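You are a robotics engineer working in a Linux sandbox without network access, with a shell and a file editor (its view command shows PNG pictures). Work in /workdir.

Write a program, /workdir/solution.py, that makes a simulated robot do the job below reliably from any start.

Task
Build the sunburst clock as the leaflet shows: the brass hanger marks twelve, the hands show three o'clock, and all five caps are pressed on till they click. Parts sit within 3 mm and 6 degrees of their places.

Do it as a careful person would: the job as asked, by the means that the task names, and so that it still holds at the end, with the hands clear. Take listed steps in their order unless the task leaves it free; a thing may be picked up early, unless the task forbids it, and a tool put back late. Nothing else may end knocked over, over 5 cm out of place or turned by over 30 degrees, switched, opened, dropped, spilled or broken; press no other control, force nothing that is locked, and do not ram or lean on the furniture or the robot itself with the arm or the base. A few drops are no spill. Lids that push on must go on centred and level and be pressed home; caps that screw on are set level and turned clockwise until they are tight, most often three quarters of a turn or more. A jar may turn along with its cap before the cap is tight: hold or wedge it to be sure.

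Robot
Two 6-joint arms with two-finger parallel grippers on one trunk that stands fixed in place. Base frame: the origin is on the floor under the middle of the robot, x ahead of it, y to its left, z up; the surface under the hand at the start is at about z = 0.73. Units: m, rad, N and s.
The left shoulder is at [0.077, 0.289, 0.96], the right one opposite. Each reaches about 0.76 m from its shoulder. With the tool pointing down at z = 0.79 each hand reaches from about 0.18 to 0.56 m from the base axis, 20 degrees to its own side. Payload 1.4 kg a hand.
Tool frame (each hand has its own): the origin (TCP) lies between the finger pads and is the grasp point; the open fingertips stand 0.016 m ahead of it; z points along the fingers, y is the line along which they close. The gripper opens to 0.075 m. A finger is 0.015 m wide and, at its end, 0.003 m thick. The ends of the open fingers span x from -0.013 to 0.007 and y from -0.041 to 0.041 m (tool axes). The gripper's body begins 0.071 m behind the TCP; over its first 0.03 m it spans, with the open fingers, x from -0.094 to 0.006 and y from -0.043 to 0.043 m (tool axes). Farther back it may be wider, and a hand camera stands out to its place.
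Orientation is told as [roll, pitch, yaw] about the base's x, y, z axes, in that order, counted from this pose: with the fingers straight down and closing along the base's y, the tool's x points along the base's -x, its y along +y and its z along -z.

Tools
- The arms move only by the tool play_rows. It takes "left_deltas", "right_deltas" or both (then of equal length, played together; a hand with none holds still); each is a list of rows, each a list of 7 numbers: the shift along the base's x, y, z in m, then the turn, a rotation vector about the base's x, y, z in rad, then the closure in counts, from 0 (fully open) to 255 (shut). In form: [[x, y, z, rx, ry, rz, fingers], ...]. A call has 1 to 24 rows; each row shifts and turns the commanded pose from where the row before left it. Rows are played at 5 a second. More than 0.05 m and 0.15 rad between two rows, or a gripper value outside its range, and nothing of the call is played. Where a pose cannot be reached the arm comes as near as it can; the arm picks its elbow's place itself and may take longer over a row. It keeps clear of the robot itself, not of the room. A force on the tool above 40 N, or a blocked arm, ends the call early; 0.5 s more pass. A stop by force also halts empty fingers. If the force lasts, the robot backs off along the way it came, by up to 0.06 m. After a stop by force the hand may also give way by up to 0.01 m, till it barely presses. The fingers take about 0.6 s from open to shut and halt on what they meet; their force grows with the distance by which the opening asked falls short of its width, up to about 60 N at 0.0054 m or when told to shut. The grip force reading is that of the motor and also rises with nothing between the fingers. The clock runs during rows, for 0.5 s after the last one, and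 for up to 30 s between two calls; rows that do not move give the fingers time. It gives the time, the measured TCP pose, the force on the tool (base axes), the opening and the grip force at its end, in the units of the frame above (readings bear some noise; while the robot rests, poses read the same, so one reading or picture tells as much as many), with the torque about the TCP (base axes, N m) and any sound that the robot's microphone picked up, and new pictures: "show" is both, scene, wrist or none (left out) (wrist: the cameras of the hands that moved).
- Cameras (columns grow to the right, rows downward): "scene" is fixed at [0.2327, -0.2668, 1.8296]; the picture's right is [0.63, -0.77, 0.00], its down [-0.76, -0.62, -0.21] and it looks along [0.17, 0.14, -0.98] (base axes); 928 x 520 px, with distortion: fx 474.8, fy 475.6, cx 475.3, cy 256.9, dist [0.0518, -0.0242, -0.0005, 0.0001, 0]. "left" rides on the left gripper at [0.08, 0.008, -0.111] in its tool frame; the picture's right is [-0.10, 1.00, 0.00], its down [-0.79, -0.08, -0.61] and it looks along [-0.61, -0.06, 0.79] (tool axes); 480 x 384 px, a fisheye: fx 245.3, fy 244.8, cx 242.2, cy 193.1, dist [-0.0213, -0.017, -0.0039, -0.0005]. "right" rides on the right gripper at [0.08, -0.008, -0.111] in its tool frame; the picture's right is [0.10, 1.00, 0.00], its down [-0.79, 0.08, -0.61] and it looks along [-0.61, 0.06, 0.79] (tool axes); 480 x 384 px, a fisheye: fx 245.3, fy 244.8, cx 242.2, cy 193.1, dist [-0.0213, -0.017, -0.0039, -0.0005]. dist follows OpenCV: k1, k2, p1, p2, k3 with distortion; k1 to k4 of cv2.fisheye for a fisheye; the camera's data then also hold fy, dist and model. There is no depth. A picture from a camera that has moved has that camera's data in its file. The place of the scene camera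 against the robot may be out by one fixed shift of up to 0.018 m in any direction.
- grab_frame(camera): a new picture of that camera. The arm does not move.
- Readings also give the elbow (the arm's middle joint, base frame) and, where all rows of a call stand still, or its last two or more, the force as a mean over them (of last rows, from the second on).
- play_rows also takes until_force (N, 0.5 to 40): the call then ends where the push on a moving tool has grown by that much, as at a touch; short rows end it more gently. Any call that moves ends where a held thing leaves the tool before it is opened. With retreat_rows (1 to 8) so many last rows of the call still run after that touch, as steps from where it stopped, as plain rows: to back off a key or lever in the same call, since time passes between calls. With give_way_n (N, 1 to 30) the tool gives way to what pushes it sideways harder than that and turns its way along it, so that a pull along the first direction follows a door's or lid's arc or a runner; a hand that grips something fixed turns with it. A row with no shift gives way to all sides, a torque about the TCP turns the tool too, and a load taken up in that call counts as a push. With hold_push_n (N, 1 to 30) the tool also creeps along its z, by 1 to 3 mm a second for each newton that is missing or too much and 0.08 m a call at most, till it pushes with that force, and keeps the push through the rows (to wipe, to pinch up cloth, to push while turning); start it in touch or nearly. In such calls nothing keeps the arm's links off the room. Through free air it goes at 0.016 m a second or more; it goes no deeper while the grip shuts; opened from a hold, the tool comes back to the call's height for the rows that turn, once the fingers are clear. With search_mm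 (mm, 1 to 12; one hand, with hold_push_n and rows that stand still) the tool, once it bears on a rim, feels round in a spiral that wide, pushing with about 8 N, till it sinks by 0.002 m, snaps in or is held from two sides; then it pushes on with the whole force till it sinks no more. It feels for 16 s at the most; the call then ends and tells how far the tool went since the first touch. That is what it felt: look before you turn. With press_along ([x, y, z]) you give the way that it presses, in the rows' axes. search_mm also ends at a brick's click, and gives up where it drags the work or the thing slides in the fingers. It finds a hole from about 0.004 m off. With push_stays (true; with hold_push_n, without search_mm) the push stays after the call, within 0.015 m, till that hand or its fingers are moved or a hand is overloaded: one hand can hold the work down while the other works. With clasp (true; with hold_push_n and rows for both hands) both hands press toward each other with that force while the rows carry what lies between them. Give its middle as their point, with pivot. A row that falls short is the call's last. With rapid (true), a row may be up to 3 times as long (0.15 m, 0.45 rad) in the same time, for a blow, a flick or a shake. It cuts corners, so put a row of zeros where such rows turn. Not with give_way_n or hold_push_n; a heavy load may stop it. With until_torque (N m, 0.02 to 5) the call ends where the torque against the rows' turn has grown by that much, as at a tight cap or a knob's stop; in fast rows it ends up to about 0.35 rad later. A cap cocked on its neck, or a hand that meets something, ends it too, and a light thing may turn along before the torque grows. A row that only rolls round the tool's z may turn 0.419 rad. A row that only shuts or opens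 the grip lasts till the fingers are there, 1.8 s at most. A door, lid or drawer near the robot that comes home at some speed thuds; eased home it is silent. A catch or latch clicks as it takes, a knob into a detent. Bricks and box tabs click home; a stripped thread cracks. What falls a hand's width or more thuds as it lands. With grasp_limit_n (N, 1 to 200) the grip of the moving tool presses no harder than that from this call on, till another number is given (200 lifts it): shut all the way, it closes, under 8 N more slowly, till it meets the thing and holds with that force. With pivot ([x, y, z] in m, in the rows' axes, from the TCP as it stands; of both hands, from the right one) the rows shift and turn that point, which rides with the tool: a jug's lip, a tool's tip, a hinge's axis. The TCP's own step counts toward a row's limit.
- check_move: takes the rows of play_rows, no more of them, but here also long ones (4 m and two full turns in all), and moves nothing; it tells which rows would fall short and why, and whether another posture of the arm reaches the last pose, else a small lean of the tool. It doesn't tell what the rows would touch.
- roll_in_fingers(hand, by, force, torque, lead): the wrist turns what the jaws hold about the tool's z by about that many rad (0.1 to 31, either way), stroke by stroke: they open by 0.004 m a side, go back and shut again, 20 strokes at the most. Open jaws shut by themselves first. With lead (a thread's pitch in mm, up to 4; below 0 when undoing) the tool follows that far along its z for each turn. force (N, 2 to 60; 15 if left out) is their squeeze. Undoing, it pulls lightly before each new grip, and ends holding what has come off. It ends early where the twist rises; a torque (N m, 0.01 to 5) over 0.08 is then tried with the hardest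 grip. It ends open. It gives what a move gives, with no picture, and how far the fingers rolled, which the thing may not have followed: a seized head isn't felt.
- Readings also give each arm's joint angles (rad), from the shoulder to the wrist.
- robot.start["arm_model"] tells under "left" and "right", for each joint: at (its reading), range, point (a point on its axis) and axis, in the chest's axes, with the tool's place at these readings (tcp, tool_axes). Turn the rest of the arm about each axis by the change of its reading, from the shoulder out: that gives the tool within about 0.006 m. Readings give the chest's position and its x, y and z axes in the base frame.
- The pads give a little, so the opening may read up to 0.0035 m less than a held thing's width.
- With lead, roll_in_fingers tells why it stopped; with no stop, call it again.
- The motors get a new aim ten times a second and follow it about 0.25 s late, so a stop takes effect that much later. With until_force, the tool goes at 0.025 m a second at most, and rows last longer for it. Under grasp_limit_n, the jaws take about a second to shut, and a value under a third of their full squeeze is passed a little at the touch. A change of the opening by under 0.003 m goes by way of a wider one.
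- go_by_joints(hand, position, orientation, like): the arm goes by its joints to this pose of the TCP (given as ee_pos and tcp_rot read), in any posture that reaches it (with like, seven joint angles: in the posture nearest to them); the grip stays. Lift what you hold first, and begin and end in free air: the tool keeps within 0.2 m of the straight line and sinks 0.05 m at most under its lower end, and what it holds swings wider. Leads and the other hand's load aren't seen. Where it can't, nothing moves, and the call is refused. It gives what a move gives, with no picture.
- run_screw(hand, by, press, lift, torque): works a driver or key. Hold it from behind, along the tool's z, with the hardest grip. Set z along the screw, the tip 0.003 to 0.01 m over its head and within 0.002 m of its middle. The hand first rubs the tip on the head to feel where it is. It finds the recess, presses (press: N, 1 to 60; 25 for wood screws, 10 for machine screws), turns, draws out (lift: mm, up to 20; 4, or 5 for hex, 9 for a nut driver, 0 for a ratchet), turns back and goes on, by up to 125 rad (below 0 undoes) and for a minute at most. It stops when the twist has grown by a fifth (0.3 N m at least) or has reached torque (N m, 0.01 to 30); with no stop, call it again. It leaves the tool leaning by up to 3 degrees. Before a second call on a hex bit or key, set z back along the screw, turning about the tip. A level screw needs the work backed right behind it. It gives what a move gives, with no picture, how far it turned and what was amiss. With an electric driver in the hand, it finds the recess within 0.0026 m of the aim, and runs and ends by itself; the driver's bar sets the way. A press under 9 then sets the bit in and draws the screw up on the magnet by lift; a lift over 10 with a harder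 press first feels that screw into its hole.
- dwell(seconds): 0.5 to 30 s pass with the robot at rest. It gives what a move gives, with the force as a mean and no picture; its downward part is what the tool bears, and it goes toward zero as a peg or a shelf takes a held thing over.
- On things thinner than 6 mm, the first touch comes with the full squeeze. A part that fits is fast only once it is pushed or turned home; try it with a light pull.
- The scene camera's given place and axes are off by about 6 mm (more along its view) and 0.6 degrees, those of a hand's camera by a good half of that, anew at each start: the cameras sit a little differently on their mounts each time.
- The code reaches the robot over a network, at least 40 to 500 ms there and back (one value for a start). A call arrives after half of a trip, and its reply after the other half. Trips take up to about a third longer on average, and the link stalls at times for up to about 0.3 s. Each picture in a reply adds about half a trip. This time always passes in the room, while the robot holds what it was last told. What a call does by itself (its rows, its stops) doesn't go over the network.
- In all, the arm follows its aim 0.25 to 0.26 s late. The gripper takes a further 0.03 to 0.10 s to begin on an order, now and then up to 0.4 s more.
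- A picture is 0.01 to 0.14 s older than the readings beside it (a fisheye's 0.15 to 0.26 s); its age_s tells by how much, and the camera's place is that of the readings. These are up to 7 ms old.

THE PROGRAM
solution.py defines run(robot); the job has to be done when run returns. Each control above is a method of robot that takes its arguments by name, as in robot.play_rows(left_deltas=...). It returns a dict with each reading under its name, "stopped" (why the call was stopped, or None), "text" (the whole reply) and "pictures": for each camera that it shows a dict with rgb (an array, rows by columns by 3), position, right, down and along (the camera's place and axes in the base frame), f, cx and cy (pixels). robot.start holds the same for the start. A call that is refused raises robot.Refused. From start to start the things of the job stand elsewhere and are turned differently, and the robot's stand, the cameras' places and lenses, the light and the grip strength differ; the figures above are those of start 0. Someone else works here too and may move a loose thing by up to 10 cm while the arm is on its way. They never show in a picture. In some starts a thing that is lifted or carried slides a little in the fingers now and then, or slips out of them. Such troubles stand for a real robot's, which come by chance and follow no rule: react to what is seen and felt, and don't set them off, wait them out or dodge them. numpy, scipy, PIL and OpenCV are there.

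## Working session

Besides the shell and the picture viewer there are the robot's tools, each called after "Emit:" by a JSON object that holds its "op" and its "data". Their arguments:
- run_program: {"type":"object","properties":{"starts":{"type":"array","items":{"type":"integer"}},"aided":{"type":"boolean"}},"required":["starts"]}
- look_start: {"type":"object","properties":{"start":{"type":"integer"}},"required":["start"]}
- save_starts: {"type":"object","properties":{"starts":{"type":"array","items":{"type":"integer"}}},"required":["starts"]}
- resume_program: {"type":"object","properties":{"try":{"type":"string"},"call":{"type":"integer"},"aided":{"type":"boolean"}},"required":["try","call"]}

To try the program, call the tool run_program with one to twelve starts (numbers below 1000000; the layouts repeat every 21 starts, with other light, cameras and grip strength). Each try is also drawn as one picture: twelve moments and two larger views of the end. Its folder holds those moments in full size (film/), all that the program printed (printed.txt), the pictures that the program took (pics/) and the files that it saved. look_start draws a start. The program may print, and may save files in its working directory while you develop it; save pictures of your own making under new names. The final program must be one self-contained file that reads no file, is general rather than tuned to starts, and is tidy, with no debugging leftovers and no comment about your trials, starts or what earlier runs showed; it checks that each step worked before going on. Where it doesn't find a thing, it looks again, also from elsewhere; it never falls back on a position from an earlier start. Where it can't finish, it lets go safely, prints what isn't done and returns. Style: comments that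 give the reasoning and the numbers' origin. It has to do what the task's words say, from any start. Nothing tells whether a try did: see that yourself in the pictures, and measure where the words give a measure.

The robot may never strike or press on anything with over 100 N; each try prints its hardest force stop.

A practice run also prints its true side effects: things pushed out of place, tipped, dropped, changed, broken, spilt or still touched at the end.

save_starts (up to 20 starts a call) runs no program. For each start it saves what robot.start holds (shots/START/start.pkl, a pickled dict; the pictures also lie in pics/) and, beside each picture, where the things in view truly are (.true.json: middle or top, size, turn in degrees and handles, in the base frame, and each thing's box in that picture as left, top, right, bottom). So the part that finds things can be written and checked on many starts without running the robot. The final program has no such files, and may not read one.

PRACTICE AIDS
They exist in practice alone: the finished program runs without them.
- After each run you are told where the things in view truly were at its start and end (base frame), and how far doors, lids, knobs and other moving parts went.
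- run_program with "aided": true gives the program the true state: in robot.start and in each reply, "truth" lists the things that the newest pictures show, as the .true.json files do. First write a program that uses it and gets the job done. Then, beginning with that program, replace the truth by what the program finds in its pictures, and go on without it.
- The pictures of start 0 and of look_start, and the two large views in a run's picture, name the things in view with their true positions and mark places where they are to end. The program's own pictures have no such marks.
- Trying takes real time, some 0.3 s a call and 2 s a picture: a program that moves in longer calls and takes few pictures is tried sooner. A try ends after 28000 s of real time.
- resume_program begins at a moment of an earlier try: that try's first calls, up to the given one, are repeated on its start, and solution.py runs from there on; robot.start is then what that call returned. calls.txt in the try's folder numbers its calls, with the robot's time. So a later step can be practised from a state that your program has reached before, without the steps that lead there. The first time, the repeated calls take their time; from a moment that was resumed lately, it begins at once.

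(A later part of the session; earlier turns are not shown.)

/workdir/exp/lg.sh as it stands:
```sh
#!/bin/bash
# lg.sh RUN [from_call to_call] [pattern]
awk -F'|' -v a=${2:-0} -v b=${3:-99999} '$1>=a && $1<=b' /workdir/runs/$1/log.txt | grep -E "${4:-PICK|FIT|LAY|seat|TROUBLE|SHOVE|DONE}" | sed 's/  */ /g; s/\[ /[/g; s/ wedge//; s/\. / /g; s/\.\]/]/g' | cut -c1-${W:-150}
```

Emit:
{"op": "run_program", "data": {"starts": [0,13,5,15,20,9,6,10,12,16,18,19], "aided": true}}

```text
start 0: the program ran to its end; ended at 885 s after 448 calls; force stops 0; side effects: none; picture: runs/023_start0/film.png
truly, at the start (base frame, m): padauk clock wedge middle [0.675, 0.078, 0.737], turned 14.0 degrees; maple clock wedge middle [0.39, -0.619, 0.742], turned 107.0 degrees; walnut clock wedge middle [0.379, 0.06, 0.746], turned -52.0 degrees; padauk clock wedge middle [0.521, -0.587, 0.746], turned 26.0 degrees; maple clock wedge middle [0.478, 0.221, 0.744], turned 16.0 degrees; walnut clock wedge middle [0.377, -0.368, 0.746], turned 0.0 degrees; padauk clock wedge middle [0.278, -0.155, 0.737], turned 88.0 degrees; maple clock wedge middle [0.285, -0.524, 0.737], turned -78.0 degrees; walnut clock wedge middle [0.342, 0.242, 0.737], turned -166.0 degrees; padauk clock wedge middle [0.377, -0.452, 0.746], turned 180.0 degrees; maple clock wedge middle [0.51, 0.061, 0.746], turned 177.0 degrees; walnut clock wedge middle [0.483, -0.368, 0.746], turned 180.0 degrees; clock rosette middle [0.473, -0.478, 0.744], turned -33.0 degrees; short hour hand middle [0.565, -0.418, 0.75], turned -90.0 degrees; long minute hand middle [0.597, -0.518, 0.75], turned -90.0 degrees; brass clock cap middle [0.556, 0.142, 0.745], turned -172.0 degrees
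truly, at the end (base frame, m): padauk clock wedge middle [0.765, 0.065, 0.737], turned -66.0 degrees; maple clock wedge middle [0.39, -0.619, 0.742], turned 107.0 degrees; walnut clock wedge middle [0.379, 0.06, 0.746], turned -52.0 degrees; padauk clock wedge middle [0.463, -0.249, 0.768], turned -90.0 degrees; maple clock wedge middle [0.478, 0.221, 0.744], turned 15.0 degrees; walnut clock wedge middle [0.377, -0.368, 0.746], turned 0.0 degrees; padauk clock wedge middle [0.463, -0.133, 0.768], turned 90.0 degrees; maple clock wedge middle [0.285, -0.524, 0.737], turned -78.0 degrees; walnut clock wedge middle [0.342, 0.242, 0.737], turned -166.0 degrees; padauk clock wedge middle [0.404, -0.19, 0.768], turned 180.0 degrees; maple clock wedge middle [0.51, 0.061, 0.746], turned 177.0 degrees; walnut clock wedge middle [0.483, -0.368, 0.746], turned 180.0 degrees; clock rosette middle [0.473, -0.478, 0.744], turned -33.0 degrees; short hour hand middle [0.565, -0.418, 0.75], turned -90.0 degrees; long minute hand middle [0.597, -0.518, 0.75], turned -90.0 degrees; brass clock cap middle [0.556, 0.142, 0.745], turned -172.0 degrees
the left arm stopped: stopped in row 5 (left hand): the held thing left the tool; the comm
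the padauk wedge is out of reach
the padauk wedge is out of reach
the padauk wedge is out of reach
the padauk wedge is out of reach
the padauk wedge is out of reach
the padauk wedge is out of reach
the padauk wedge is out of reach
the padauk wedge is out of reach
the padauk wedge is out of reach
the padauk wedge is out of reach
the padauk wedge is out of reach
the padauk wedge is out of reach
Not done: padauk wedge at 12
Not done: maple wedge at 1
Not done: maple wedge at 4
Not done: maple wedge at 7
Not done: maple wedge at 10
Not done: walnut wedge at 2
Not done: walnut wedge at 5
Not done: walnut wedge at 8
Not done: walnut wedge at 11
Not done: cap at 12
Not done: cap at 3
Not done: cap at 6
Not done: cap at 9
Not done: rosette on the arbor
Not done: hour hand on the arbor
Not done: minute hand on the arbor
Not done: cap on the arbor
cpu 139

start 13: the program ran to its end; ended at 1648 s after 859 calls; force stops 0; side effects: none; picture: runs/023_start13/film.png
truly, at the start (base frame, m): padauk clock wedge middle [0.483, -0.012, 0.746], turned 180.0 degrees; maple clock wedge middle [0.326, -0.588, 0.747], turned -93.0 degrees; walnut clock wedge middle [0.377, -0.012, 0.746], turned 0.0 degrees; padauk clock wedge middle [0.482, -0.433, 0.746], turned 125.0 degrees; maple clock wedge middle [0.483, 0.156, 0.746], turned 180.0 degrees; walnut clock wedge middle [0.377, -0.368, 0.746], turned 0.0 degrees; padauk clock wedge middle [0.377, 0.221, 0.743], turned -179.0 degrees; maple clock wedge middle [0.481, -0.582, 0.746], turned -129.0 degrees; walnut clock wedge middle [0.284, 0.173, 0.737], turned -86.0 degrees; padauk clock wedge middle [0.301, -0.274, 0.737], turned 96.0 degrees; maple clock wedge middle [0.676, 0.153, 0.737], turned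 172.0 degrees; walnut clock wedge middle [0.348, -0.446, 0.746], turned -13.0 degrees; clock rosette middle [0.674, -0.398, 0.735], turned -87.0 degrees; short hour hand middle [0.565, -0.418, 0.75], turned -90.0 degrees; long minute hand middle [0.597, -0.518, 0.75], turned -90.0 degrees; brass clock cap middle [0.653, -0.163, 0.736], turned -24.0 degrees
truly, at the end (base frame, m): padauk clock wedge middle [0.463, -0.248, 0.768], turned -90.0 degrees; maple clock wedge middle [0.514, -0.219, 0.768], turned -32.0 degrees; walnut clock wedge middle [0.513, -0.16, 0.768], turned 30.0 degrees; padauk clock wedge middle [0.405, -0.19, 0.768], turned -180.0 degrees; maple clock wedge middle [0.412, -0.161, 0.768], turned 150.0 degrees; walnut clock wedge middle [0.493, -0.24, 0.768], turned -61.0 degrees; padauk clock wedge middle [0.463, -0.132, 0.768], turned 90.0 degrees; maple clock wedge middle [0.435, -0.241, 0.768], turned -120.0 degrees; walnut clock wedge middle [0.413, -0.219, 0.768], turned -150.0 degrees; padauk clock wedge middle [0.522, -0.19, 0.768], turned -1.0 degrees; maple clock wedge middle [0.491, -0.14, 0.768], turned 59.0 degrees; walnut clock wedge middle [0.434, -0.14, 0.768], turned 120.0 degrees; clock rosette middle [0.463, -0.19, 0.78], turned 3.0 degrees; short hour hand middle [0.463, -0.203, 0.789], turned -90.0 degrees; long minute hand middle [0.485, -0.189, 0.798], turned 2.0 degrees; brass clock cap middle [0.463, -0.19, 0.81], turned -113.0 degrees
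cpu 39

start 5: the program ran to its end; ended at 2400 s after 1152 calls; force stops 0; side effects: clock hour is still touched; picture: runs/023_start5/film.png
truly, at the start (base frame, m): padauk clock wedge middle [0.277, 0.124, 0.737], turned 61.0 degrees; maple clock wedge middle [0.354, -0.522, 0.746], turned 53.0 degrees; walnut clock wedge middle [0.368, 0.304, 0.737], turned -124.0 degrees; padauk clock wedge middle [0.49, -0.623, 0.742], turned 87.0 degrees; maple clock wedge middle [0.687, 0.113, 0.737], turned -177.0 degrees; walnut clock wedge middle [0.335, -0.407, 0.746], turned -10.0 degrees; padauk clock wedge middle [0.465, -0.004, 0.746], turned 180.0 degrees; maple clock wedge middle [0.683, -0.564, 0.737], turned 83.0 degrees; walnut clock wedge middle [0.51, 0.219, 0.745], turned 102.0 degrees; padauk clock wedge middle [0.381, -0.629, 0.737], turned 7.0 degrees; maple clock wedge middle [0.414, 0.089, 0.746], turned -24.0 degrees; walnut clock wedge middle [0.475, -0.409, 0.746], turned 98.0 degrees; clock rosette middle [0.297, -0.274, 0.735], turned 7.0 degrees; short hour hand middle [0.565, -0.418, 0.75], turned -90.0 degrees; long minute hand middle [0.597, -0.518, 0.75], turned -90.0 degrees; brass clock cap middle [0.543, 0.054, 0.745], turned -31.0 degrees
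truly, at the end (base frame, m): padauk clock wedge middle [0.464, -0.132, 0.768], turned 90.0 degrees; maple clock wedge middle [0.414, -0.161, 0.768], turned 151.0 degrees; walnut clock wedge middle [0.514, -0.161, 0.768], turned 30.0 degrees; padauk clock wedge middle [0.522, -0.19, 0.768], turned -1.0 degrees; maple clock wedge middle [0.493, -0.14, 0.768], turned 60.0 degrees; walnut clock wedge middle [0.493, -0.24, 0.768], turned -60.0 degrees; padauk clock wedge middle [0.405, -0.19, 0.768], turned -179.0 degrees; maple clock wedge middle [0.515, -0.219, 0.768], turned -31.0 degrees; walnut clock wedge middle [0.414, -0.22, 0.768], turned -151.0 degrees; padauk clock wedge middle [0.464, -0.249, 0.768], turned -90.0 degrees; maple clock wedge middle [0.435, -0.241, 0.768], turned -120.0 degrees; walnut clock wedge middle [0.434, -0.14, 0.768], turned 120.0 degrees; clock rosette middle [0.463, -0.19, 0.78], turned -23.0 degrees; short hour hand middle [0.466, -0.202, 0.814], turned -91.0 degrees; brass clock cap middle [0.464, -0.27, 0.781], turned -15.0 degrees; brass clock cap middle [0.384, -0.191, 0.781], turned 69.0 degrees
the fingers missed the maple wedge
the right arm stopped: stopped in row 10 (right hand): the held thing left the tool; the c
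the right arm stopped: stopped in row 1 (right hand): the held thing left the tool; the co
cut off time
cpu 64

start 15: the program ran to its end; ended at 1641 s after 880 calls; force stops 0; side effects: none; picture: runs/023_start15/film.png
truly, at the start (base frame, m): padauk clock wedge middle [0.681, 0.138, 0.737], turned 65.0 degrees; maple clock wedge middle [0.386, -0.414, 0.746], turned -66.0 degrees; walnut clock wedge middle [0.353, 0.157, 0.746], turned -86.0 degrees; padauk clock wedge middle [0.483, -0.452, 0.746], turned 0.0 degrees; maple clock wedge middle [0.474, 0.047, 0.746], turned -95.0 degrees; walnut clock wedge middle [0.287, -0.561, 0.737], turned 81.0 degrees; padauk clock wedge middle [0.307, 0.066, 0.743], turned 13.0 degrees; maple clock wedge middle [0.483, -0.536, 0.746], turned 180.0 degrees; walnut clock wedge middle [0.651, 0.029, 0.742], turned -179.0 degrees; padauk clock wedge middle [0.284, -0.357, 0.737], turned -103.0 degrees; maple clock wedge middle [0.503, 0.225, 0.737], turned 165.0 degrees; walnut clock wedge middle [0.456, -0.642, 0.737], turned 165.0 degrees; clock rosette middle [0.655, -0.207, 0.735], turned -40.0 degrees; short hour hand middle [0.565, -0.418, 0.75], turned -90.0 degrees; long minute hand middle [0.597, -0.518, 0.75], turned -90.0 degrees; brass clock cap middle [0.425, 0.169, 0.745], turned 140.0 degrees
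truly, at the end (base frame, m): padauk clock wedge middle [0.405, -0.19, 0.768], turned -180.0 degrees; maple clock wedge middle [0.513, -0.219, 0.768], turned -31.0 degrees; walnut clock wedge middle [0.492, -0.24, 0.768], turned -60.0 degrees; padauk clock wedge middle [0.463, -0.132, 0.768], turned 89.0 degrees; maple clock wedge middle [0.434, -0.241, 0.768], turned -120.0 degrees; walnut clock wedge middle [0.433, -0.14, 0.768], turned 119.0 degrees; padauk clock wedge middle [0.52, -0.19, 0.768], turned -1.0 degrees; maple clock wedge middle [0.413, -0.161, 0.768], turned 150.0 degrees; walnut clock wedge middle [0.513, -0.161, 0.768], turned 30.0 degrees; padauk clock wedge middle [0.463, -0.248, 0.768], turned -90.0 degrees; maple clock wedge middle [0.492, -0.139, 0.768], turned 59.0 degrees; walnut clock wedge middle [0.412, -0.219, 0.768], turned -151.0 degrees; clock rosette middle [0.463, -0.19, 0.78], turned -41.0 degrees; short hour hand middle [0.463, -0.203, 0.789], turned -91.0 degrees; long minute hand middle [0.485, -0.191, 0.798], turned -1.0 degrees; brass clock cap middle [0.463, -0.11, 0.781], turned -175.0 degrees
cpu 52

start 20: the program ran to its end; ended at 1612 s after 927 calls; force stops 0; side effects: none; picture: runs/023_start20/film.png
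truly, at the start (base frame, m): padauk clock wedge middle [0.372, 0.101, 0.746], turned 109.0 degrees; maple clock wedge middle [0.339, -0.598, 0.744], turned 32.0 degrees; walnut clock wedge middle [0.597, 0.086, 0.746], turned -15.0 degrees; padauk clock wedge middle [0.462, -0.618, 0.74], turned 168.0 degrees; maple clock wedge middle [0.503, -0.017, 0.746], turned -167.0 degrees; walnut clock wedge middle [0.352, -0.365, 0.746], turned -156.0 degrees; padauk clock wedge middle [0.277, 0.165, 0.737], turned -79.0 degrees; maple clock wedge middle [0.483, -0.536, 0.746], turned 180.0 degrees; walnut clock wedge middle [0.484, 0.072, 0.746], turned -172.0 degrees; padauk clock wedge middle [0.377, -0.452, 0.746], turned 180.0 degrees; maple clock wedge middle [0.388, 0.277, 0.737], turned 57.0 degrees; walnut clock wedge middle [0.494, -0.422, 0.746], turned -86.0 degrees; clock rosette middle [0.675, -0.516, 0.735], turned 149.0 degrees; short hour hand middle [0.565, -0.418, 0.75], turned -90.0 degrees; long minute hand middle [0.597, -0.518, 0.75], turned -90.0 degrees; brass clock cap middle [0.539, 0.238, 0.736], turned 7.0 degrees
truly, at the end (base frame, m): padauk clock wedge middle [0.463, -0.132, 0.768], turned 90.0 degrees; maple clock wedge middle [0.413, -0.161, 0.768], turned 150.0 degrees; walnut clock wedge middle [0.513, -0.161, 0.768], turned 29.0 degrees; padauk clock wedge middle [0.521, -0.191, 0.768], turned 1.0 degrees; maple clock wedge middle [0.513, -0.219, 0.768], turned -30.0 degrees; walnut clock wedge middle [0.413, -0.219, 0.768], turned -150.0 degrees; padauk clock wedge middle [0.463, -0.248, 0.768], turned -90.0 degrees; maple clock wedge middle [0.435, -0.24, 0.768], turned -120.0 degrees; walnut clock wedge middle [0.434, -0.14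, 0.768], turned 120.0 degrees; padauk clock wedge middle [0.404, -0.19, 0.768], turned -180.0 degrees; maple clock wedge middle [0.492, -0.14, 0.768], turned 60.0 degrees; walnut clock wedge middle [0.492, -0.241, 0.768], turned -60.0 degrees; clock rosette middle [0.463, -0.19, 0.78], turned 164.0 degrees; short hour hand middle [0.463, -0.203, 0.789], turned -90.0 degrees; long minute hand middle [0.486, -0.19, 0.798], turned 1.0 degrees; brass clock cap middle [0.463, -0.27, 0.781], turned 128.0 degrees
cpu 47

start 9: the program ran to its end; ended at 1726 s after 978 calls; force stops 0; side effects: none; picture: runs/023_start9/film.png
truly, at the start (base frame, m): padauk clock wedge middle [0.483, -0.012, 0.746], turned 180.0 degrees; maple clock wedge middle [0.35, -0.521, 0.746], turned 126.0 degrees; walnut clock wedge middle [0.377, -0.012, 0.746], turned 0.0 degrees; padauk clock wedge middle [0.333, -0.4, 0.746], turned 46.0 degrees; maple clock wedge middle [0.517, 0.15, 0.746], turned 38.0 degrees; walnut clock wedge middle [0.322, -0.645, 0.737], turned 80.0 degrees; padauk clock wedge middle [0.377, 0.072, 0.746], turned 180.0 degrees; maple clock wedge middle [0.468, -0.479, 0.746], turned 177.0 degrees; walnut clock wedge middle [0.337, 0.159, 0.746], turned -113.0 degrees; padauk clock wedge middle [0.498, -0.609, 0.741], turned 172.0 degrees; maple clock wedge middle [0.272, -0.133, 0.737], turned 64.0 degrees; walnut clock wedge middle [0.483, -0.368, 0.746], turned 180.0 degrees; clock rosette middle [0.659, -0.193, 0.735], turned 143.0 degrees; short hour hand middle [0.565, -0.418, 0.75], turned -90.0 degrees; long minute hand middle [0.597, -0.518, 0.75], turned -90.0 degrees; brass clock cap middle [0.664, -0.078, 0.736], turned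 -76.0 degrees
truly, at the end (base frame, m): padauk clock wedge middle [0.464, -0.248, 0.768], turned -90.0 degrees; maple clock wedge middle [0.413, -0.162, 0.768], turned 150.0 degrees; walnut clock wedge middle [0.493, -0.24, 0.768], turned -60.0 degrees; padauk clock wedge middle [0.464, -0.132, 0.768], turned 90.0 degrees; maple clock wedge middle [0.514, -0.22, 0.768], turned -30.0 degrees; walnut clock wedge middle [0.435, -0.141, 0.768], turned 120.0 degrees; padauk clock wedge middle [0.406, -0.191, 0.768], turned 180.0 degrees; maple clock wedge middle [0.434, -0.241, 0.768], turned -120.0 degrees; walnut clock wedge middle [0.513, -0.161, 0.768], turned 30.0 degrees; padauk clock wedge middle [0.521, -0.19, 0.768], turned 0.0 degrees; maple clock wedge middle [0.492, -0.14, 0.768], turned 60.0 degrees; walnut clock wedge middle [0.414, -0.219, 0.768], turned -150.0 degrees; clock rosette middle [0.464, -0.191, 0.78], turned 55.0 degrees; short hour hand middle [0.464, -0.204, 0.789], turned -90.0 degrees; long minute hand middle [0.486, -0.191, 0.798], turned -1.0 degrees; brass clock cap middle [0.464, -0.11, 0.781], turned -16.0 degrees
the fingers didn't get down beside the cap
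the fingers didn't get down beside the cap
the fingers missed the cap
Not done: cap on the arbor
cpu 84

start 6: the program ran to its end; ended at 1821 s after 1025 calls; force stops 0; side effects: none; picture: runs/023_start6/film.png
truly, at the start (base frame, m): padauk clock wedge middle [0.483, -0.012, 0.746], turned 180.0 degrees; maple clock wedge middle [0.357, -0.552, 0.746], turned 102.0 degrees; walnut clock wedge middle [0.293, -0.16, 0.737], turned 124.0 degrees; padauk clock wedge middle [0.668, -0.556, 0.737], turned -106.0 degrees; maple clock wedge middle [0.652, 0.124, 0.74], turned -98.0 degrees; walnut clock wedge middle [0.297, -0.448, 0.742], turned -151.0 degrees; padauk clock wedge middle [0.377, 0.072, 0.746], turned 180.0 degrees; maple clock wedge middle [0.466, -0.472, 0.746], turned -115.0 degrees; walnut clock wedge middle [0.377, 0.156, 0.746], turned 0.0 degrees; padauk clock wedge middle [0.429, -0.657, 0.737], turned -159.0 degrees; maple clock wedge middle [0.522, 0.122, 0.746], turned 135.0 degrees; walnut clock wedge middle [0.483, -0.368, 0.746], turned 180.0 degrees; clock rosette middle [0.674, -0.194, 0.735], turned 18.0 degrees; short hour hand middle [0.565, -0.418, 0.75], turned -90.0 degrees; long minute hand middle [0.597, -0.518, 0.75], turned -90.0 degrees; brass clock cap middle [0.332, 0.237, 0.736], turned 21.0 degrees
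truly, at the end (base frame, m): padauk clock wedge middle [0.462, -0.248, 0.768], turned -90.0 degrees; maple clock wedge middle [0.413, -0.162, 0.768], turned 150.0 degrees; walnut clock wedge middle [0.492, -0.241, 0.768], turned -60.0 degrees; padauk clock wedge middle [0.521, -0.19, 0.768], turned 0.0 degrees; maple clock wedge middle [0.513, -0.219, 0.768], turned -30.0 degrees; walnut clock wedge middle [0.413, -0.219, 0.768], turned -150.0 degrees; padauk clock wedge middle [0.404, -0.19, 0.768], turned 180.0 degrees; maple clock wedge middle [0.434, -0.24, 0.768], turned -120.0 degrees; walnut clock wedge middle [0.514, -0.161, 0.768], turned 30.0 degrees; padauk clock wedge middle [0.463, -0.132, 0.768], turned 90.0 degrees; maple clock wedge middle [0.491, -0.14, 0.768], turned 60.0 degrees; walnut clock wedge middle [0.434, -0.14, 0.768], turned 120.0 degrees; clock rosette middle [0.463, -0.19, 0.78], turned -13.0 degrees; short hour hand middle [0.463, -0.203, 0.789], turned -90.0 degrees; long minute hand middle [0.485, -0.19, 0.798], turned 0.0 degrees; brass clock cap middle [0.383, -0.19, 0.781], turned -10.0 degrees
the fingers missed the padauk wedge
cpu 67

start 10: the program ran to its end; ended at 1691 s after 957 calls; force stops 0; side effects: none; picture: runs/023_start10/film.png
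truly, at the start (base frame, m): padauk clock wedge middle [0.679, 0.027, 0.737], turned -58.0 degrees; maple clock wedge middle [0.379, -0.747, 0.737], turned -18.0 degrees; walnut clock wedge middle [0.328, -0.105, 0.746], turned 103.0 degrees; padauk clock wedge middle [0.483, -0.552, 0.746], turned 0.0 degrees; maple clock wedge middle [0.483, 0.056, 0.746], turned 180.0 degrees; walnut clock wedge middle [0.281, -0.37, 0.737], turned 84.0 degrees; padauk clock wedge middle [0.316, -0.017, 0.744], turned 178.0 degrees; maple clock wedge middle [0.349, -0.646, 0.746], turned -160.0 degrees; walnut clock wedge middle [0.408, 0.19, 0.737], turned 167.0 degrees; padauk clock wedge middle [0.377, -0.552, 0.746], turned 180.0 degrees; maple clock wedge middle [0.51, -0.054, 0.746], turned 164.0 degrees; walnut clock wedge middle [0.483, -0.468, 0.746], turned 180.0 degrees; clock rosette middle [0.594, -0.139, 0.744], turned -4.0 degrees; short hour hand middle [0.565, -0.518, 0.75], turned -90.0 degrees; long minute hand middle [0.597, -0.618, 0.75], turned -90.0 degrees; brass clock cap middle [0.659, -0.094, 0.736], turned 159.0 degrees
truly, at the end (base frame, m): padauk clock wedge middle [0.521, -0.29, 0.768], turned 0.0 degrees; maple clock wedge middle [0.514, -0.319, 0.768], turned -30.0 degrees; walnut clock wedge middle [0.492, -0.341, 0.768], turned -60.0 degrees; padauk clock wedge middle [0.463, -0.348, 0.768], turned -90.0 degrees; maple clock wedge middle [0.492, -0.24, 0.768], turned 60.0 degrees; walnut clock wedge middle [0.435, -0.24, 0.768], turned 120.0 degrees; padauk clock wedge middle [0.405, -0.29, 0.768], turned -180.0 degrees; maple clock wedge middle [0.434, -0.341, 0.768], turned -120.0 degrees; walnut clock wedge middle [0.513, -0.262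, 0.768], turned 30.0 degrees; padauk clock wedge middle [0.463, -0.232, 0.768], turned 90.0 degrees; maple clock wedge middle [0.413, -0.261, 0.768], turned 150.0 degrees; walnut clock wedge middle [0.413, -0.319, 0.768], turned -150.0 degrees; clock rosette middle [0.463, -0.291, 0.78], turned 57.0 degrees; short hour hand middle [0.463, -0.303, 0.789], turned -90.0 degrees; long minute hand middle [0.485, -0.29, 0.798], turned 0.0 degrees; brass clock cap middle [0.463, -0.29, 0.81], turned -138.0 degrees
the right arm stopped: stopped in row 5 (right hand): the held thing left the tool; the co
cpu 46

start 12: the program ran to its end; ended at 1059 s after 484 calls; force stops 5, the hardest at 40 N; side effects: none; picture: runs/023_start12/film.png
truly, at the start (base frame, m): padauk clock wedge middle [0.48, 0.248, 0.737], turned -12.0 degrees; maple clock wedge middle [0.36, -0.621, 0.746], turned -39.0 degrees; walnut clock wedge middle [0.455, -0.061, 0.746], turned 151.0 degrees; padauk clock wedge middle [0.655, -0.572, 0.737], turned -94.0 degrees; maple clock wedge middle [0.678, 0.047, 0.737], turned -85.0 degrees; walnut clock wedge middle [0.377, -0.418, 0.746], turned 0.0 degrees; padauk clock wedge middle [0.285, -0.034, 0.737], turned 74.0 degrees; maple clock wedge middle [0.478, -0.66, 0.743], turned -117.0 degrees; walnut clock wedge middle [0.335, 0.142, 0.746], turned -114.0 degrees; padauk clock wedge middle [0.377, -0.502, 0.746], turned 180.0 degrees; maple clock wedge middle [0.485, 0.076, 0.746], turned -3.0 degrees; walnut clock wedge middle [0.646, -0.456, 0.74], turned 95.0 degrees; clock rosette middle [0.67, -0.084, 0.735], turned 95.0 degrees; short hour hand middle [0.565, -0.468, 0.75], turned -90.0 degrees; long minute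 hand middle [0.597, -0.568, 0.75], turned -90.0 degrees; brass clock cap middle [0.62, -0.021, 0.745], turned -16.0 degrees
truly, at the end (base frame, m): padauk clock wedge middle [0.462, -0.298, 0.768], turned -90.0 degrees; maple clock wedge middle [0.36, -0.621, 0.746], turned -39.0 degrees; walnut clock wedge middle [0.455, -0.061, 0.746], turned 151.0 degrees; padauk clock wedge middle [0.728, -0.675, 0.737], turned 33.0 degrees; maple clock wedge middle [0.678, 0.047, 0.737], turned -85.0 degrees; walnut clock wedge middle [0.377, -0.418, 0.746], turned 0.0 degrees; padauk clock wedge middle [0.463, -0.182, 0.768], turned 90.0 degrees; maple clock wedge middle [0.477, -0.66, 0.743], turned -117.0 degrees; walnut clock wedge middle [0.335, 0.142, 0.746], turned -114.0 degrees; padauk clock wedge middle [0.404, -0.241, 0.768], turned 180.0 degrees; maple clock wedge middle [0.485, 0.076, 0.746], turned -3.0 degrees; walnut clock wedge middle [0.741, -0.51, 0.737], turned 123.0 degrees; clock rosette middle [0.67, -0.084, 0.735], turned 95.0 degrees; short hour hand middle [0.565, -0.468, 0.75], turned -90.0 degrees; long minute hand middle [0.596, -0.568, 0.75], turned -91.0 degrees; brass clock cap middle [0.62, -0.021, 0.745], turned -16.0 degrees
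the fingers didn't get down beside the padauk wedge
the right arm stopped: stopped in row 12 (right hand): the force on the tool passed its li
the right arm stopped: stopped in row 1 (right hand): the force on the tool passed its lim
the right arm stopped: stopped in row 11 (right hand): the force on the tool passed its li
the right arm stopped: stopped in row 1 (right hand): the force on the tool passed its lim
the right arm stopped: stopped in row 11 (right hand): the force on the tool passed its li
Not done: padauk wedge at 12
Not done: maple wedge at 1
Not done: maple wedge at 4
Not done: maple wedge at 7
Not done: maple wedge at 10
Not done: walnut wedge at 2
Not done: walnut wedge at 5
Not done: walnut wedge at 8
Not done: walnut wedge at 11
Not done: cap at 12
Not done: cap at 3
Not done: cap at 6
Not done: cap at 9
Not done: rosette on the arbor
Not done: hour hand on the arbor
Not done: minute hand on the arbor
Not done: cap on the arbor
cpu 93

start 16: the program ran to its end; ended at 2407 s after 1350 calls; force stops 0; side effects: none; picture: runs/023_start16/film.png
truly, at the start (base frame, m): padauk clock wedge middle [0.474, 0.007, 0.746], turned 75.0 degrees; maple clock wedge middle [0.687, -0.6, 0.737], turned 119.0 degrees; walnut clock wedge middle [0.377, -0.012, 0.746], turned 0.0 degrees; padauk clock wedge middle [0.391, -0.379, 0.746], turned 89.0 degrees; maple clock wedge middle [0.501, 0.147, 0.746], turned 23.0 degrees; walnut clock wedge middle [0.507, -0.55, 0.746], turned 46.0 degrees; padauk clock wedge middle [0.321, 0.196, 0.746], turned -25.0 degrees; maple clock wedge middle [0.652, -0.424, 0.742], turned -1.0 degrees; walnut clock wedge middle [0.444, 0.237, 0.737], turned 170.0 degrees; padauk clock wedge middle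 [0.324, -0.646, 0.737], turned 32.0 degrees; maple clock wedge middle [0.688, 0.068, 0.737], turned -173.0 degrees; walnut clock wedge middle [0.481, -0.372, 0.746], turned -18.0 degrees; clock rosette middle [0.307, -0.436, 0.74], turned -98.0 degrees; short hour hand middle [0.565, -0.418, 0.75], turned -90.0 degrees; long minute hand middle [0.597, -0.518, 0.75], turned -90.0 degrees; brass clock cap middle [0.651, 0.007, 0.736], turned -96.0 degrees
truly, at the end (base frame, m): padauk clock wedge middle [0.596, -0.677, 0.765], turned -138.0 degrees; maple clock wedge middle [0.653, -0.688, 0.762], turned -78.0 degrees; walnut clock wedge middle [0.647, -0.577, 0.765], turned 74.0 degrees; padauk clock wedge middle [0.678, -0.672, 0.762], turned -48.0 degrees; maple clock wedge middle [0.69, -0.615, 0.763], turned 13.0 degrees; walnut clock wedge middle [0.691, -0.645, 0.762], turned -17.0 degrees; padauk clock wedge middle [0.591, -0.595, 0.767], turned 133.0 degrees; maple clock wedge middle [0.58, -0.652, 0.766], turned -168.0 degrees; walnut clock wedge middle [0.577, -0.621, 0.767], turned 163.0 degrees; padauk clock wedge middle [0.673, -0.59, 0.764], turned 44.0 degrees; maple clock wedge middle [0.617, -0.579, 0.767], turned 104.0 degrees; walnut clock wedge middle [0.623, -0.69, 0.763], turned -108.0 degrees; clock rosette middle [0.258, -0.416, 0.735], turned -95.0 degrees; short hour hand middle [0.522, -0.451, 0.743], turned -78.0 degrees; long minute hand middle [0.6, -0.52, 0.734], turned -113.0 degrees; brass clock cap middle [0.645, -0.64, 0.776], turned 153.0 degrees
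the right arm stopped: stopped in row 5 (right hand): the held thing left the tool; the co
the right arm stopped: stopped in row 13 (right hand): the held thing left the tool; the c
the left arm stopped: stopped in row 1 (left hand): the held thing left the tool; the comm
the right arm stopped: stopped in row 10 (right hand): the held thing left the tool; the c
the maple wedge is out of reach
the maple wedge is out of reach
the maple wedge is out of reach
cut off time
cpu 174

start 18: the program ran to its end; ended at 1341 s after 832 calls; force stops 0; side effects: none; picture: runs/023_start18/film.png
truly, at the start (base frame, m): padauk clock wedge middle [0.362, 0.164, 0.737], turned 34.0 degrees; maple clock wedge middle [0.229, -0.444, 0.737], turned 89.0 degrees; walnut clock wedge middle [0.628, -0.059, 0.737], turned -96.0 degrees; padauk clock wedge middle [0.437, -0.604, 0.746], turned 67.0 degrees; maple clock wedge middle [0.521, -0.058, 0.746], turned -161.0 degrees; walnut clock wedge middle [0.327, -0.468, 0.746], turned 0.0 degrees; padauk clock wedge middle [0.598, 0.046, 0.743], turned 9.0 degrees; maple clock wedge middle [0.458, -0.731, 0.737], turned -159.0 degrees; walnut clock wedge middle [0.299, 0.001, 0.746], turned 85.0 degrees; padauk clock wedge middle [0.22, -0.571, 0.737], turned -93.0 degrees; maple clock wedge middle [0.405, -0.061, 0.746], turned 80.0 degrees; walnut clock wedge middle [0.44, -0.459, 0.746], turned -81.0 degrees; clock rosette middle [0.595, -0.364, 0.74], turned 169.0 degrees; short hour hand middle [0.515, -0.518, 0.75], turned -90.0 degrees; long minute hand middle [0.547, -0.618, 0.75], turned -90.0 degrees; brass clock cap middle [0.619, -0.25, 0.736], turned -103.0 degrees
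truly, at the end (base frame, m): padauk clock wedge middle [0.47, -0.291, 0.768], turned 0.0 degrees; maple clock wedge middle [0.363, -0.261, 0.768], turned 150.0 degrees; walnut clock wedge middle [0.464, -0.261, 0.768], turned 31.0 degrees; padauk clock wedge middle [0.413, -0.232, 0.768], turned 90.0 degrees; maple clock wedge middle [0.384, -0.34, 0.768], turned -120.0 degrees; walnut clock wedge middle [0.362, -0.319, 0.768], turned -150.0 degrees; padauk clock wedge middle [0.354, -0.29, 0.768], turned 180.0 degrees; maple clock wedge middle [0.463, -0.32, 0.768], turned -30.0 degrees; walnut clock wedge middle [0.385, -0.24, 0.768], turned 120.0 degrees; padauk clock wedge middle [0.412, -0.348, 0.768], turned -90.0 degrees; maple clock wedge middle [0.442, -0.24, 0.768], turned 60.0 degrees; walnut clock wedge middle [0.442, -0.341, 0.768], turned -60.0 degrees; clock rosette middle [0.413, -0.29, 0.78], turned 167.0 degrees; short hour hand middle [0.413, -0.303, 0.789], turned -90.0 degrees; long minute hand middle [0.435, -0.29, 0.798], turned 1.0 degrees; brass clock cap middle [0.493, -0.29, 0.781], turned -75.0 degrees
the right arm stopped: stopped in row 17 (right hand): the held thing left the tool; the c
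the right arm stopped: out of reach
the right arm stopped: out of reach
the right arm stopped: out of reach
the right arm stopped: out of reach
the right arm stopped: out of reach
cpu 37

start 19: the program ran to its end; ended at 1519 s after 711 calls; force stops 0; side effects: none; picture: runs/023_start19/film.png
truly, at the start (base frame, m): padauk clock wedge middle [0.483, -0.012, 0.746], turned 180.0 degrees; maple clock wedge middle [0.464, -0.603, 0.742], turned 8.0 degrees; walnut clock wedge middle [0.381, 0.159, 0.746], turned -17.0 degrees; padauk clock wedge middle [0.433, -0.379, 0.746], turned -178.0 degrees; maple clock wedge middle [0.265, 0.072, 0.737], turned -69.0 degrees; walnut clock wedge middle [0.64, -0.245, 0.741], turned 89.0 degrees; padauk clock wedge middle [0.377, 0.072, 0.746], turned 180.0 degrees; maple clock wedge middle [0.355, -0.621, 0.737], turned -38.0 degrees; walnut clock wedge middle [0.502, 0.26, 0.737], turned -65.0 degrees; padauk clock wedge middle [0.306, -0.406, 0.743], turned -121.0 degrees; maple clock wedge middle [0.547, 0.077, 0.746], turned 138.0 degrees; walnut clock wedge middle [0.282, -0.274, 0.74], turned 32.0 degrees; clock rosette middle [0.743, -0.439, 0.735], turned 63.0 degrees; short hour hand middle [0.565, -0.418, 0.75], turned -90.0 degrees; long minute hand middle [0.597, -0.518, 0.75], turned -90.0 degrees; brass clock cap middle [0.499, 0.151, 0.745], turned -49.0 degrees
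truly, at the end (base frame, m): padauk clock wedge middle [0.462, -0.133, 0.768], turned 91.0 degrees; maple clock wedge middle [0.527, -0.598, 0.745], turned 0.0 degrees; walnut clock wedge middle [0.43, -0.387, 0.746], turned 152.0 degrees; padauk clock wedge middle [0.405, -0.19, 0.768], turned -174.0 degrees; maple clock wedge middle [0.434, -0.242, 0.768], turned -119.0 degrees; walnut clock wedge middle [0.641, -0.245, 0.741], turned 90.0 degrees; padauk clock wedge middle [0.464, -0.249, 0.768], turned -89.0 degrees; maple clock wedge middle [0.513, -0.22, 0.768], turned -30.0 degrees; walnut clock wedge middle [0.502, 0.26, 0.737], turned -65.0 degrees; padauk clock wedge middle [0.52, -0.191, 0.768], turned 1.0 degrees; maple clock wedge middle [0.414, -0.16, 0.768], turned 155.0 degrees; walnut clock wedge middle [0.405, 0.024, 0.746], turned -58.0 degrees; clock rosette middle [0.743, -0.439, 0.735], turned 63.0 degrees; short hour hand middle [0.565, -0.418, 0.75], turned -90.0 degrees; long minute hand middle [0.597, -0.518, 0.75], turned -90.0 degrees; brass clock cap middle [0.464, 0.089, 0.745], turned -49.0 degrees
the fingers missed the maple wedge
the maple wedge is out of reach
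the maple wedge is out of reach
the maple wedge is out of reach
the fingers didn't get down beside the maple wedge
the maple wedge is out of reach
the fingers missed the maple wedge
Not done: maple wedge at 10
Not done: walnut wedge at 2
Not done: walnut wedge at 5
Not done: walnut wedge at 8
Not done: walnut wedge at 11
Not done: cap at 12
Not done: cap at 3
Not done: cap at 6
Not done: cap at 9
Not done: rosette on the arbor
Not done: hour hand on the arbor
Not done: minute hand on the arbor
Not done: cap on the arbor
cpu 244
```

```bash
cd /workdir; diff -r src /tmp/src_023 && echo same; W=170 exp/lg.sh 023_start0 0 460 "PICK|FIT|LAY|TROUBLE|SHOVE|DONE|seen|behind|gripped|gone" | head -70
```

```text
same
46|75 PICK padauk [367.9 -450 744.2] right cost 1.38 risk 0.36 direct fine lean 0.0 turn 0.0 z 5.0 w 43.0 57.0
51|93 seen padauk 0.75 [-0.3 0.9 1.3 0.4 -0.2 -0 ]
56|102 gripped 41.9 [-0.1 -0.2 -0.3]
58|104 FIT padauk at 6 0.35
70|123 seen padauk 0.52 [0.8 0.4 -1.5 -0 -1.6 -0.3]
70|123 DONE padauk at 6 [0.8 0.4 -1.5 -0 -1.6 -0.3]
70|123 PICK padauk [275.3 -142.9 737.4] right cost 0.73 risk 0.38 direct fine lean 0.0 turn 0.0 z 5.0 w 43.0 57.0
73|130 seen padauk 0.57 [0.4 1 -2.3 1.9 0.4 -0.2]
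81|145 gripped 43.6 [0 -0.8 0.5]
83|147 FIT padauk at 9 0.47
102|176 seen padauk 0.54 [-0.6 0.5 -1.1 1.9 1.9 0.3]
102|176 DONE padauk at 9 [-0.6 0.5 -1.1 1.9 1.9 0.3]
102|176 PICK padauk [530.3 -579.4 744.8] right cost 2.05 risk 1.71 direct fine lean 15.0 turn 0.0 z 5.0 w 43.0 57.0
107|191 seen padauk 0.52 [-0.9 0.4 0.6 0.2 0.6 -0.4]
111|199 gripped 39.4 [0.8 -0.5 -0.5]
113|200 FIT padauk at 3 0.69
132|235 seen padauk 0.52 [0.9 -1.1 3.2 -3.3 -5.4 0 ]
132|235 PICK padauk [461.4 -254.6 769.9] right cost 0.63 risk 0.31 direct fine lean 0.0 turn 0.0 z 5.0 w 43.0 57.0
135|239 seen padauk 0.58 [-0.9 1.8 -3.6 3.8 5.3 0.2]
141|250 gripped 42.3 [0.5 -0 0.4]
143|252 FIT padauk at 3 0.32
165|285 seen padauk 0.53 [-0.1 0.6 -0.9 1.4 -0.2 -0.2]
165|285 DONE padauk at 3 [-0.1 0.6 -0.9 1.4 -0.2 -0.2]
165|285 SHOVE padauk [680.4 85.5 736.3] right risk 8.38 gain 5.89 [-11.2 43.6 0 ] 11.0 lean 55.0 6.04
170|303 seen padauk 0.78 [1.7 0.3 -2.2 -0.3 0.3 0.2]
172|308 behind [-0.4 0.4 1.1]
172|308 behind [-0.4 0.4 1.1]
175|311 seen padauk 0.76 [4.3 -0.4 0.1 0.1 -0.2 10.9]
175|311 SHOVE padauk [676.2 126.6 734.3] right risk 6.93 gain 4.36 [-0.8 12.6 -43.7] 11.0 lean 55.0 3.04
179|321 seen padauk 0.75 [0.3 0.7 0.7 -0 -0.1 -0.1]
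182|329 behind [0.9 0.1 1.4]
182|329 behind [0.9 0.1 1.4]
185|332 seen padauk 0.71 [2.6 -1.4 0 0.3 0.3 5.5]
185|332 PICK padauk [677.8 146.4 735.1] left cost 6.46 risk 1.76 lean 45.0 turn 0.0 z 1.5 w 43.0 57.0
191|346 seen padauk 0.56 [0.3 0.1 0.8 0.3 -0.1 -0.1]
195|354 gripped 34.6 [1.2 0.6 1.9]
196|355 TROUBLE the left arm stopped: stopped in row 5 (left hand): the held thing left the tool; the commanded pose is now the measured one
202|363 SHOVE padauk [740.3 130.1 737.3] left risk inf gain 5.23 [-68.6 -92.3 0 ] 6.0 lean 55.0 9.05
206|372 seen padauk 0.82 [10.6 -2.6 -2.6 0.1 0.9 -0.6]
209|381 behind [-8.2 -11 -24.5]
210|383 behind [4 11.2 2.8]
214|389 seen padauk 0.08 [0.7 3.6 1.7 -1.3 -0.5 10.3]
214|389 SHOVE padauk [738.2 121.6 735.4] left risk inf gain -0.45 [3.6 14.6 0 ] 11.0 lean 55.0 3.49
218|400 seen padauk 0.81 [-0.4 1.2 -0.5 0.5 -0 0.2]
220|405 behind [2.4 0.8 1.5]
220|405 behind [2.4 0.8 1.5]
223|408 seen padauk 0.8 [0.3 -4.6 1.7 -0.3 0.1 3.5]
223|408 SHOVE padauk [741.5 132 736.6] left risk inf gain -0.47 [1.3 4.1 -14.6] 11.0 lean 50.0 2.01
227|417 seen padauk 0.82 [0.3 -0.4 0.4 0.1 -0.4 0.1]
230|424 behind [0.3 -0.4 1.5]
230|424 behind [0.3 -0.4 1.5]
233|427 seen padauk 0.82 [1.1 -1.2 0.1 -0.2 0 3.4]
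233|427 SHOVE padauk [744.7 136.7 737 ] left risk inf gain -0.76 [2 3.8 -14.6] 11.0 lean 50.0 1.95
237|437 seen padauk 0.82 [-0 0.1 -0.7 -0.2 0.1 0 ]
238|440 behind [0.4 0 -0 ]
238|440 behind [0.4 0 -0 ]
241|443 seen padauk 0.78 [1.2 -1.2 1.1 -0 -0.2 2.6]
241|443 SHOVE padauk [749.1 141.8 737.4] left risk inf gain -1.18 [-1.9 -3.9 14.6] 11.0 lean 55.0 2.36
245|452 seen padauk 0.67 [3.1 -1.5 -1.6 0.5 0.6 -0.3]
247|457 behind [-5.1 -2.3 -8.3]
247|457 behind [-5.1 -2.3 -8.3]
250|460 seen padauk 0.88 [-0.7 -3.4 0.6 -0.3 -0.3 -10 ]
250|460 SHOVE padauk [749.4 133.1 736.5] left risk inf gain -0.68 [-1.6 -4 14.6] 11.0 lean 55.0 2.35
254|469 seen padauk 0.83 [3 -0.4 -0.3 0.4 -0 -0.3]
256|474 behind [-5.1 -2.7 -8.7]
256|474 behind [-5.1 -2.7 -8.7]
259|477 seen padauk 0.87 [-0.8 -3.1 0.2 -0.4 0 -9.8]
259|477 SHOVE padauk [749.7 125.4 736.4] left risk inf gain -1.18 [2.3 3.7 -14.6] 11.0 lean 50.0 2.1
263|486 seen padauk 0.84 [-0 0.9 -0.1 0.1 -0.1 0.1]
265|491 behind [1 0.1 1.1]
```

```bash
cd /workdir; W=170 exp/lg.sh 023_start16 900 1400 "PICK|FIT|LAY|TROUBLE|SHOVE|DONE|pressed|gripped|gone|seen" | head -120
```

```text
901|1576 FIT cap at 3 0.44
916|1599 pressed 10 [1 -1 2.9] [1.6, 0.9, 12.9] True
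920|1605 DONE cap at 3 [0 0 0 0 0 105]
920|1605 PICK cap [541.9 294.5 735.9] left cost 4.87 risk 0.17 lean 0.0 turn -90.0 z 1.5 w 13.0 27.0
926|1618 seen cap 0.72 [-0.1 0.9 -0.3 0.3 0.2 0 ]
930|1624 gripped 14.1 [1.8 -0.1 -0 ]
932|1626 LAY cap [400 0 739] cost 2.02 onward 0.9 spare 61.12
939|1640 PICK cap [399.2 0.7 744.9] right cost 1.51 risk 0.4 direct fine lean 0.0 turn 15.0 z 3.2 w 13.0 27.0
946|1659 seen cap 0.77 [-2.3 0.9 -0 -0.3 0.6 -0 ]
950|1665 gripped 13.9 [0.4 -0.6 -0.4]
952|1667 FIT cap at 9 0.45
987|1722 DONE cap at 9 [0 0 0 0 0 45]
987|1722 PICK cap [652.4 221.8 735.9] left cost 5.46 risk 0.76 lean 34.0 turn 15.0 z 1.5 w 13.0 27.0
993|1737 seen cap 0.63 [-0 0.5 0.2 -0.9 -0.5 0 ]
996|1741 gripped 13.9 [0.3 -0.5 0.2]
998|1743 LAY cap [420 20 739] cost 2.28 onward 1.28 spare 74.49
1004|1753 PICK cap [418 20.4 744.9] right cost 1.96 risk 0.57 direct fine lean 7.0 turn -30.0 z 3.2 w 13.0 27.0
1010|1769 seen cap 0.62 [-0.2 0.5 -0 -0.4 0.7 -0 ]
1014|1775 gripped 14.1 [0.7 -0.7 0.2]
1016|1777 FIT cap at 12 0.75
1214|2084 LAY cap [400 -360 739] cost 2.04 onward 1.03 spare 49.15
1217|2093 gone rosette [306.5 -431.7 738.6]
1217|2093 gone hour hand [563.6 -406.7 750.6]
1223|2105 PICK cap [421.2 -375.9 744.9] right cost 1.04 risk 0.35 direct fine lean 7.0 turn 0.0 z 3.2 w 13.0 27.0
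1227|2114 gone minute hand [595.1 -499.1 749.9]
1227|2114 seen cap 0.24 [2.2 -10.2 0 0.2 0.4 0 ]
1229|2119 PICK cap [455.9 -398.4 744.9] right cost 1.07 risk 0.38 direct fine lean 7.0 turn -75.0 z 3.2 w 13.0 27.0
1231|2125 seen cap 0.23 [-4.6 1.2 0 -0.5 -0.1 -0 ]
1231|2125 PICK lying cap [420.8 -362.7 746.3] right cost 4.52 risk 0.52 fine lean 26.0 turn 0.0 z 1.5 w 13.0 27.0
1234|2134 seen lying cap 0.28 [3.6 -1.4 0.1 1.7 0.5 53.8]
1236|2141 PICK cap [415.2 -425.3 744.9] right cost 1.04 risk 0.35 direct fine lean 7.0 turn -60.0 z 3.2 w 13.0 27.0
1238|2145 seen upturned cap 0.32 [4.8 -3.7 0.1 -0.3 -1.5 0 ]
1238|2145 PICK upturned cap [419.8 -429 745 ] right cost 4.1 risk 0.1 fine lean 40.0 turn 75.0 z 1.5 w 13.0 27.0
1241|2153 seen upturned cap 0.11 [-1.4 -0.3 -0.3 0.1 1.7 0 ]
1243|2157 PICK cap [400.1 -271.1 771.8] right cost 5.78 risk 1.78 lean 24.06 turn -75.0 z 1.45 w 13.0 27.0
1246|2164 seen cap 0.39 [-1.5 1 4.6 32.1 -18.1 4.9]
1246|2164 PICK cap [397 -273.3 775.3] right cost 1.05 risk 0.35 direct fine lean 7.0 turn -75.0 z 3.2 w 13.0 27.0
1249|2175 seen upturned cap 0.44 [-1.6 -6.9 -4.5 -32.2 19.1 -4.8]
1249|2175 PICK upturned cap [397.2 -277.1 771.9] right cost 4.27 risk 0.27 fine lean 40.0 turn -30.0 z 1.5 w 13.0 27.0
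1252|2184 seen upturned cap 0.21 [-1.1 -1.9 -0.5 0.1 -2.5 0.1]
1254|2187 PICK cap [600.3 -354.4 745 ] right cost 4.17 risk 3.57 direct fine lean 15.0 turn -60.0 z 3.2 w 13.0 27.0
1257|2196 seen cap 0.26 [-18.1 3.8 0 0.5 0.9 0 ]
1257|2196 PICK cap [380.6 -404.3 744.9] right cost 1.03 risk 0.34 direct fine lean 7.0 turn -90.0 z 3.2 w 13.0 27.0
1259|2202 seen cap 0.25 [-4.4 16.3 0 0 -0.3 0 ]
1261|2207 PICK cap [654.6 7.9 735.9] right cost 5.59 risk 1.59 lean 45.0 turn -15.0 z 1.5 w 13.0 27.0
1264|2214 seen cap 0.57 [-3.6 -2.9 0 0 0 0 ]
1267|2219 gripped 14.1 [-1 -0.4 2.7]
1269|2220 LAY cap [420 20 739] cost 2.16 onward 1.83 spare 74.49
1275|2230 PICK cap [418.8 19.4 744.9] right cost 1.26 risk 0.57 direct fine lean 7.0 turn 60.0 z 3.2 w 13.0 27.0
1279|2239 seen upturned cap 0.63 [4.7 1.5 -0.1 0.5 2.1 0 ]
1279|2239 PICK upturned cap [423.7 20.8 744.8] right cost 4.11 risk 0.11 fine lean 40.0 turn -30.0 z 1.5 w 13.0 27.0
1282|2246 seen upturned cap 0.69 [-1.6 1 0.4 -0.7 -2 0 ]
1287|2254 gripped 14.3 [-3.6 -1.3 -0.3]
1289|2256 LAY lying cap [400 -360 739] cost 1.75 onward 0.31 spare 49.98
1298|2274 PICK lying cap [399.6 -357.3 746.3] right cost 4.13 risk 0.13 fine lean 40.0 turn 0.0 z 1.5 w 13.0 27.0
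1301|2279 seen lying cap 0.28 [-0.1 1.9 -0.1 -0.1 0 -0.2]
1303|2284 SHOVE cap [376.6 -282.9 744.9] right risk inf gain 14.84 [-21.2 -21.2 0 ] 11.0 lean 0.0 0.15
1307|2295 seen lying cap 0.67 [-9 -2.6 0.2 -0.9 -1.6 -78 ]
1307|2295 PICK lying cap [367.5 -285.1 746.5] right cost 10.85 risk 2.85 lean 45.0 turn 20.0 z 1.5 w 14.84 21.84
1310|2300 seen lying cap 0.25 [5.9 3.7 8.3 26.8 -49.5 27.2]
1312|2306 PICK cap [442.4 -484.6 744.9] right cost 1.1 risk 0.41 direct fine lean 7.0 turn -60.0 z 3.2 w 13.0 27.0
1315|2313 seen cap 0.15 [0.1 -4.7 -0.1 -0.3 -0.2 -0 ]
1315|2313 PICK cap [468.3 -537.4 745.1] right cost 1.28 risk 0.59 direct fine lean 7.0 turn -75.0 z 3.2 w 13.0 27.0
1317|2316 gone minute hand [550.1 -489.7 749.3]
1317|2316 seen cap 0.19 [-6.8 -1 -0.2 -0.1 -0.4 0 ]
1317|2316 PICK cap [482.1 -573.6 744.9] right cost 1.49 risk 0.8 direct fine lean 7.0 turn -75.0 z 3.2 w 13.0 27.0
1319|2320 seen cap 0.17 [-10 4.2 0 1.1 1.5 0 ]
1319|2320 PICK cap [487.9 -603.5 736 ] right cost 3.89 risk 3.2 direct fine lean 7.0 turn -30.0 z 3.2 w 13.0 20.0
1323|2332 seen cap 0.2 [-2.8 -12.8 -0.1 0.6 -0.6 -0 ]
1323|2332 PICK cap [559.8 -513.5 744.9] right cost 4.35 risk 3.75 direct fine lean 15.0 turn -90.0 z 3.2 w 13.0 27.0
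1328|2347 seen cap 0.2 [6.3 -8.1 0 -0.4 -0.2 -0 ]
1331|2356 PICK cap [588.6 -547.6 744.9] right cost 4.67 risk 0.67 lean 28.0 turn 30.0 z 1.5 w 13.0 27.0
1333|2360 seen cap 0.12 [1.3 -1.2 0.1 0.2 -0 -0 ]
1333|2360 PICK cap [518.2 -685.2 735.9] right cost 4.78 risk 0.78 lean 34.0 turn 45.0 z 1.5 w 13.0 27.0
1335|2364 seen cap 0.27 [1.8 -2.8 -0.1 -0 -0.3 -0 ]
1337|2368 PICK cap [400.3 -574.7 744.9] right cost 1.13 risk 0.44 direct fine lean 7.0 turn -60.0 z 3.2 w 13.0 27.0
1340|2378 seen cap 0.28 [-14.7 4.5 0 0.2 -0.1 0 ]
1340|2378 PICK cap [606.6 -570.4 745 ] right cost 4.87 risk 0.87 lean 34.0 turn 30.0 z 1.5 w 13.0 27.0
1342|2384 seen cap 0.26 [6.6 3.8 0.1 -0.1 0.2 0 ]
1344|2387 PICK cap [603.3 -615.6 735.9] right cost 5.04 risk 1.04 lean 40.0 turn 30.0 z 1.5 w 13.0 27.0
1346|2392 seen cap 0.19 [8.7 -8.2 0.2 0.7 0.1 0 ]
1348|2396 SHOVE cap [323.9 -413.5 735.9] right risk inf gain 16.05 [-120.1 49.7 0 ] 11.0 lean 0.0 0.26
```

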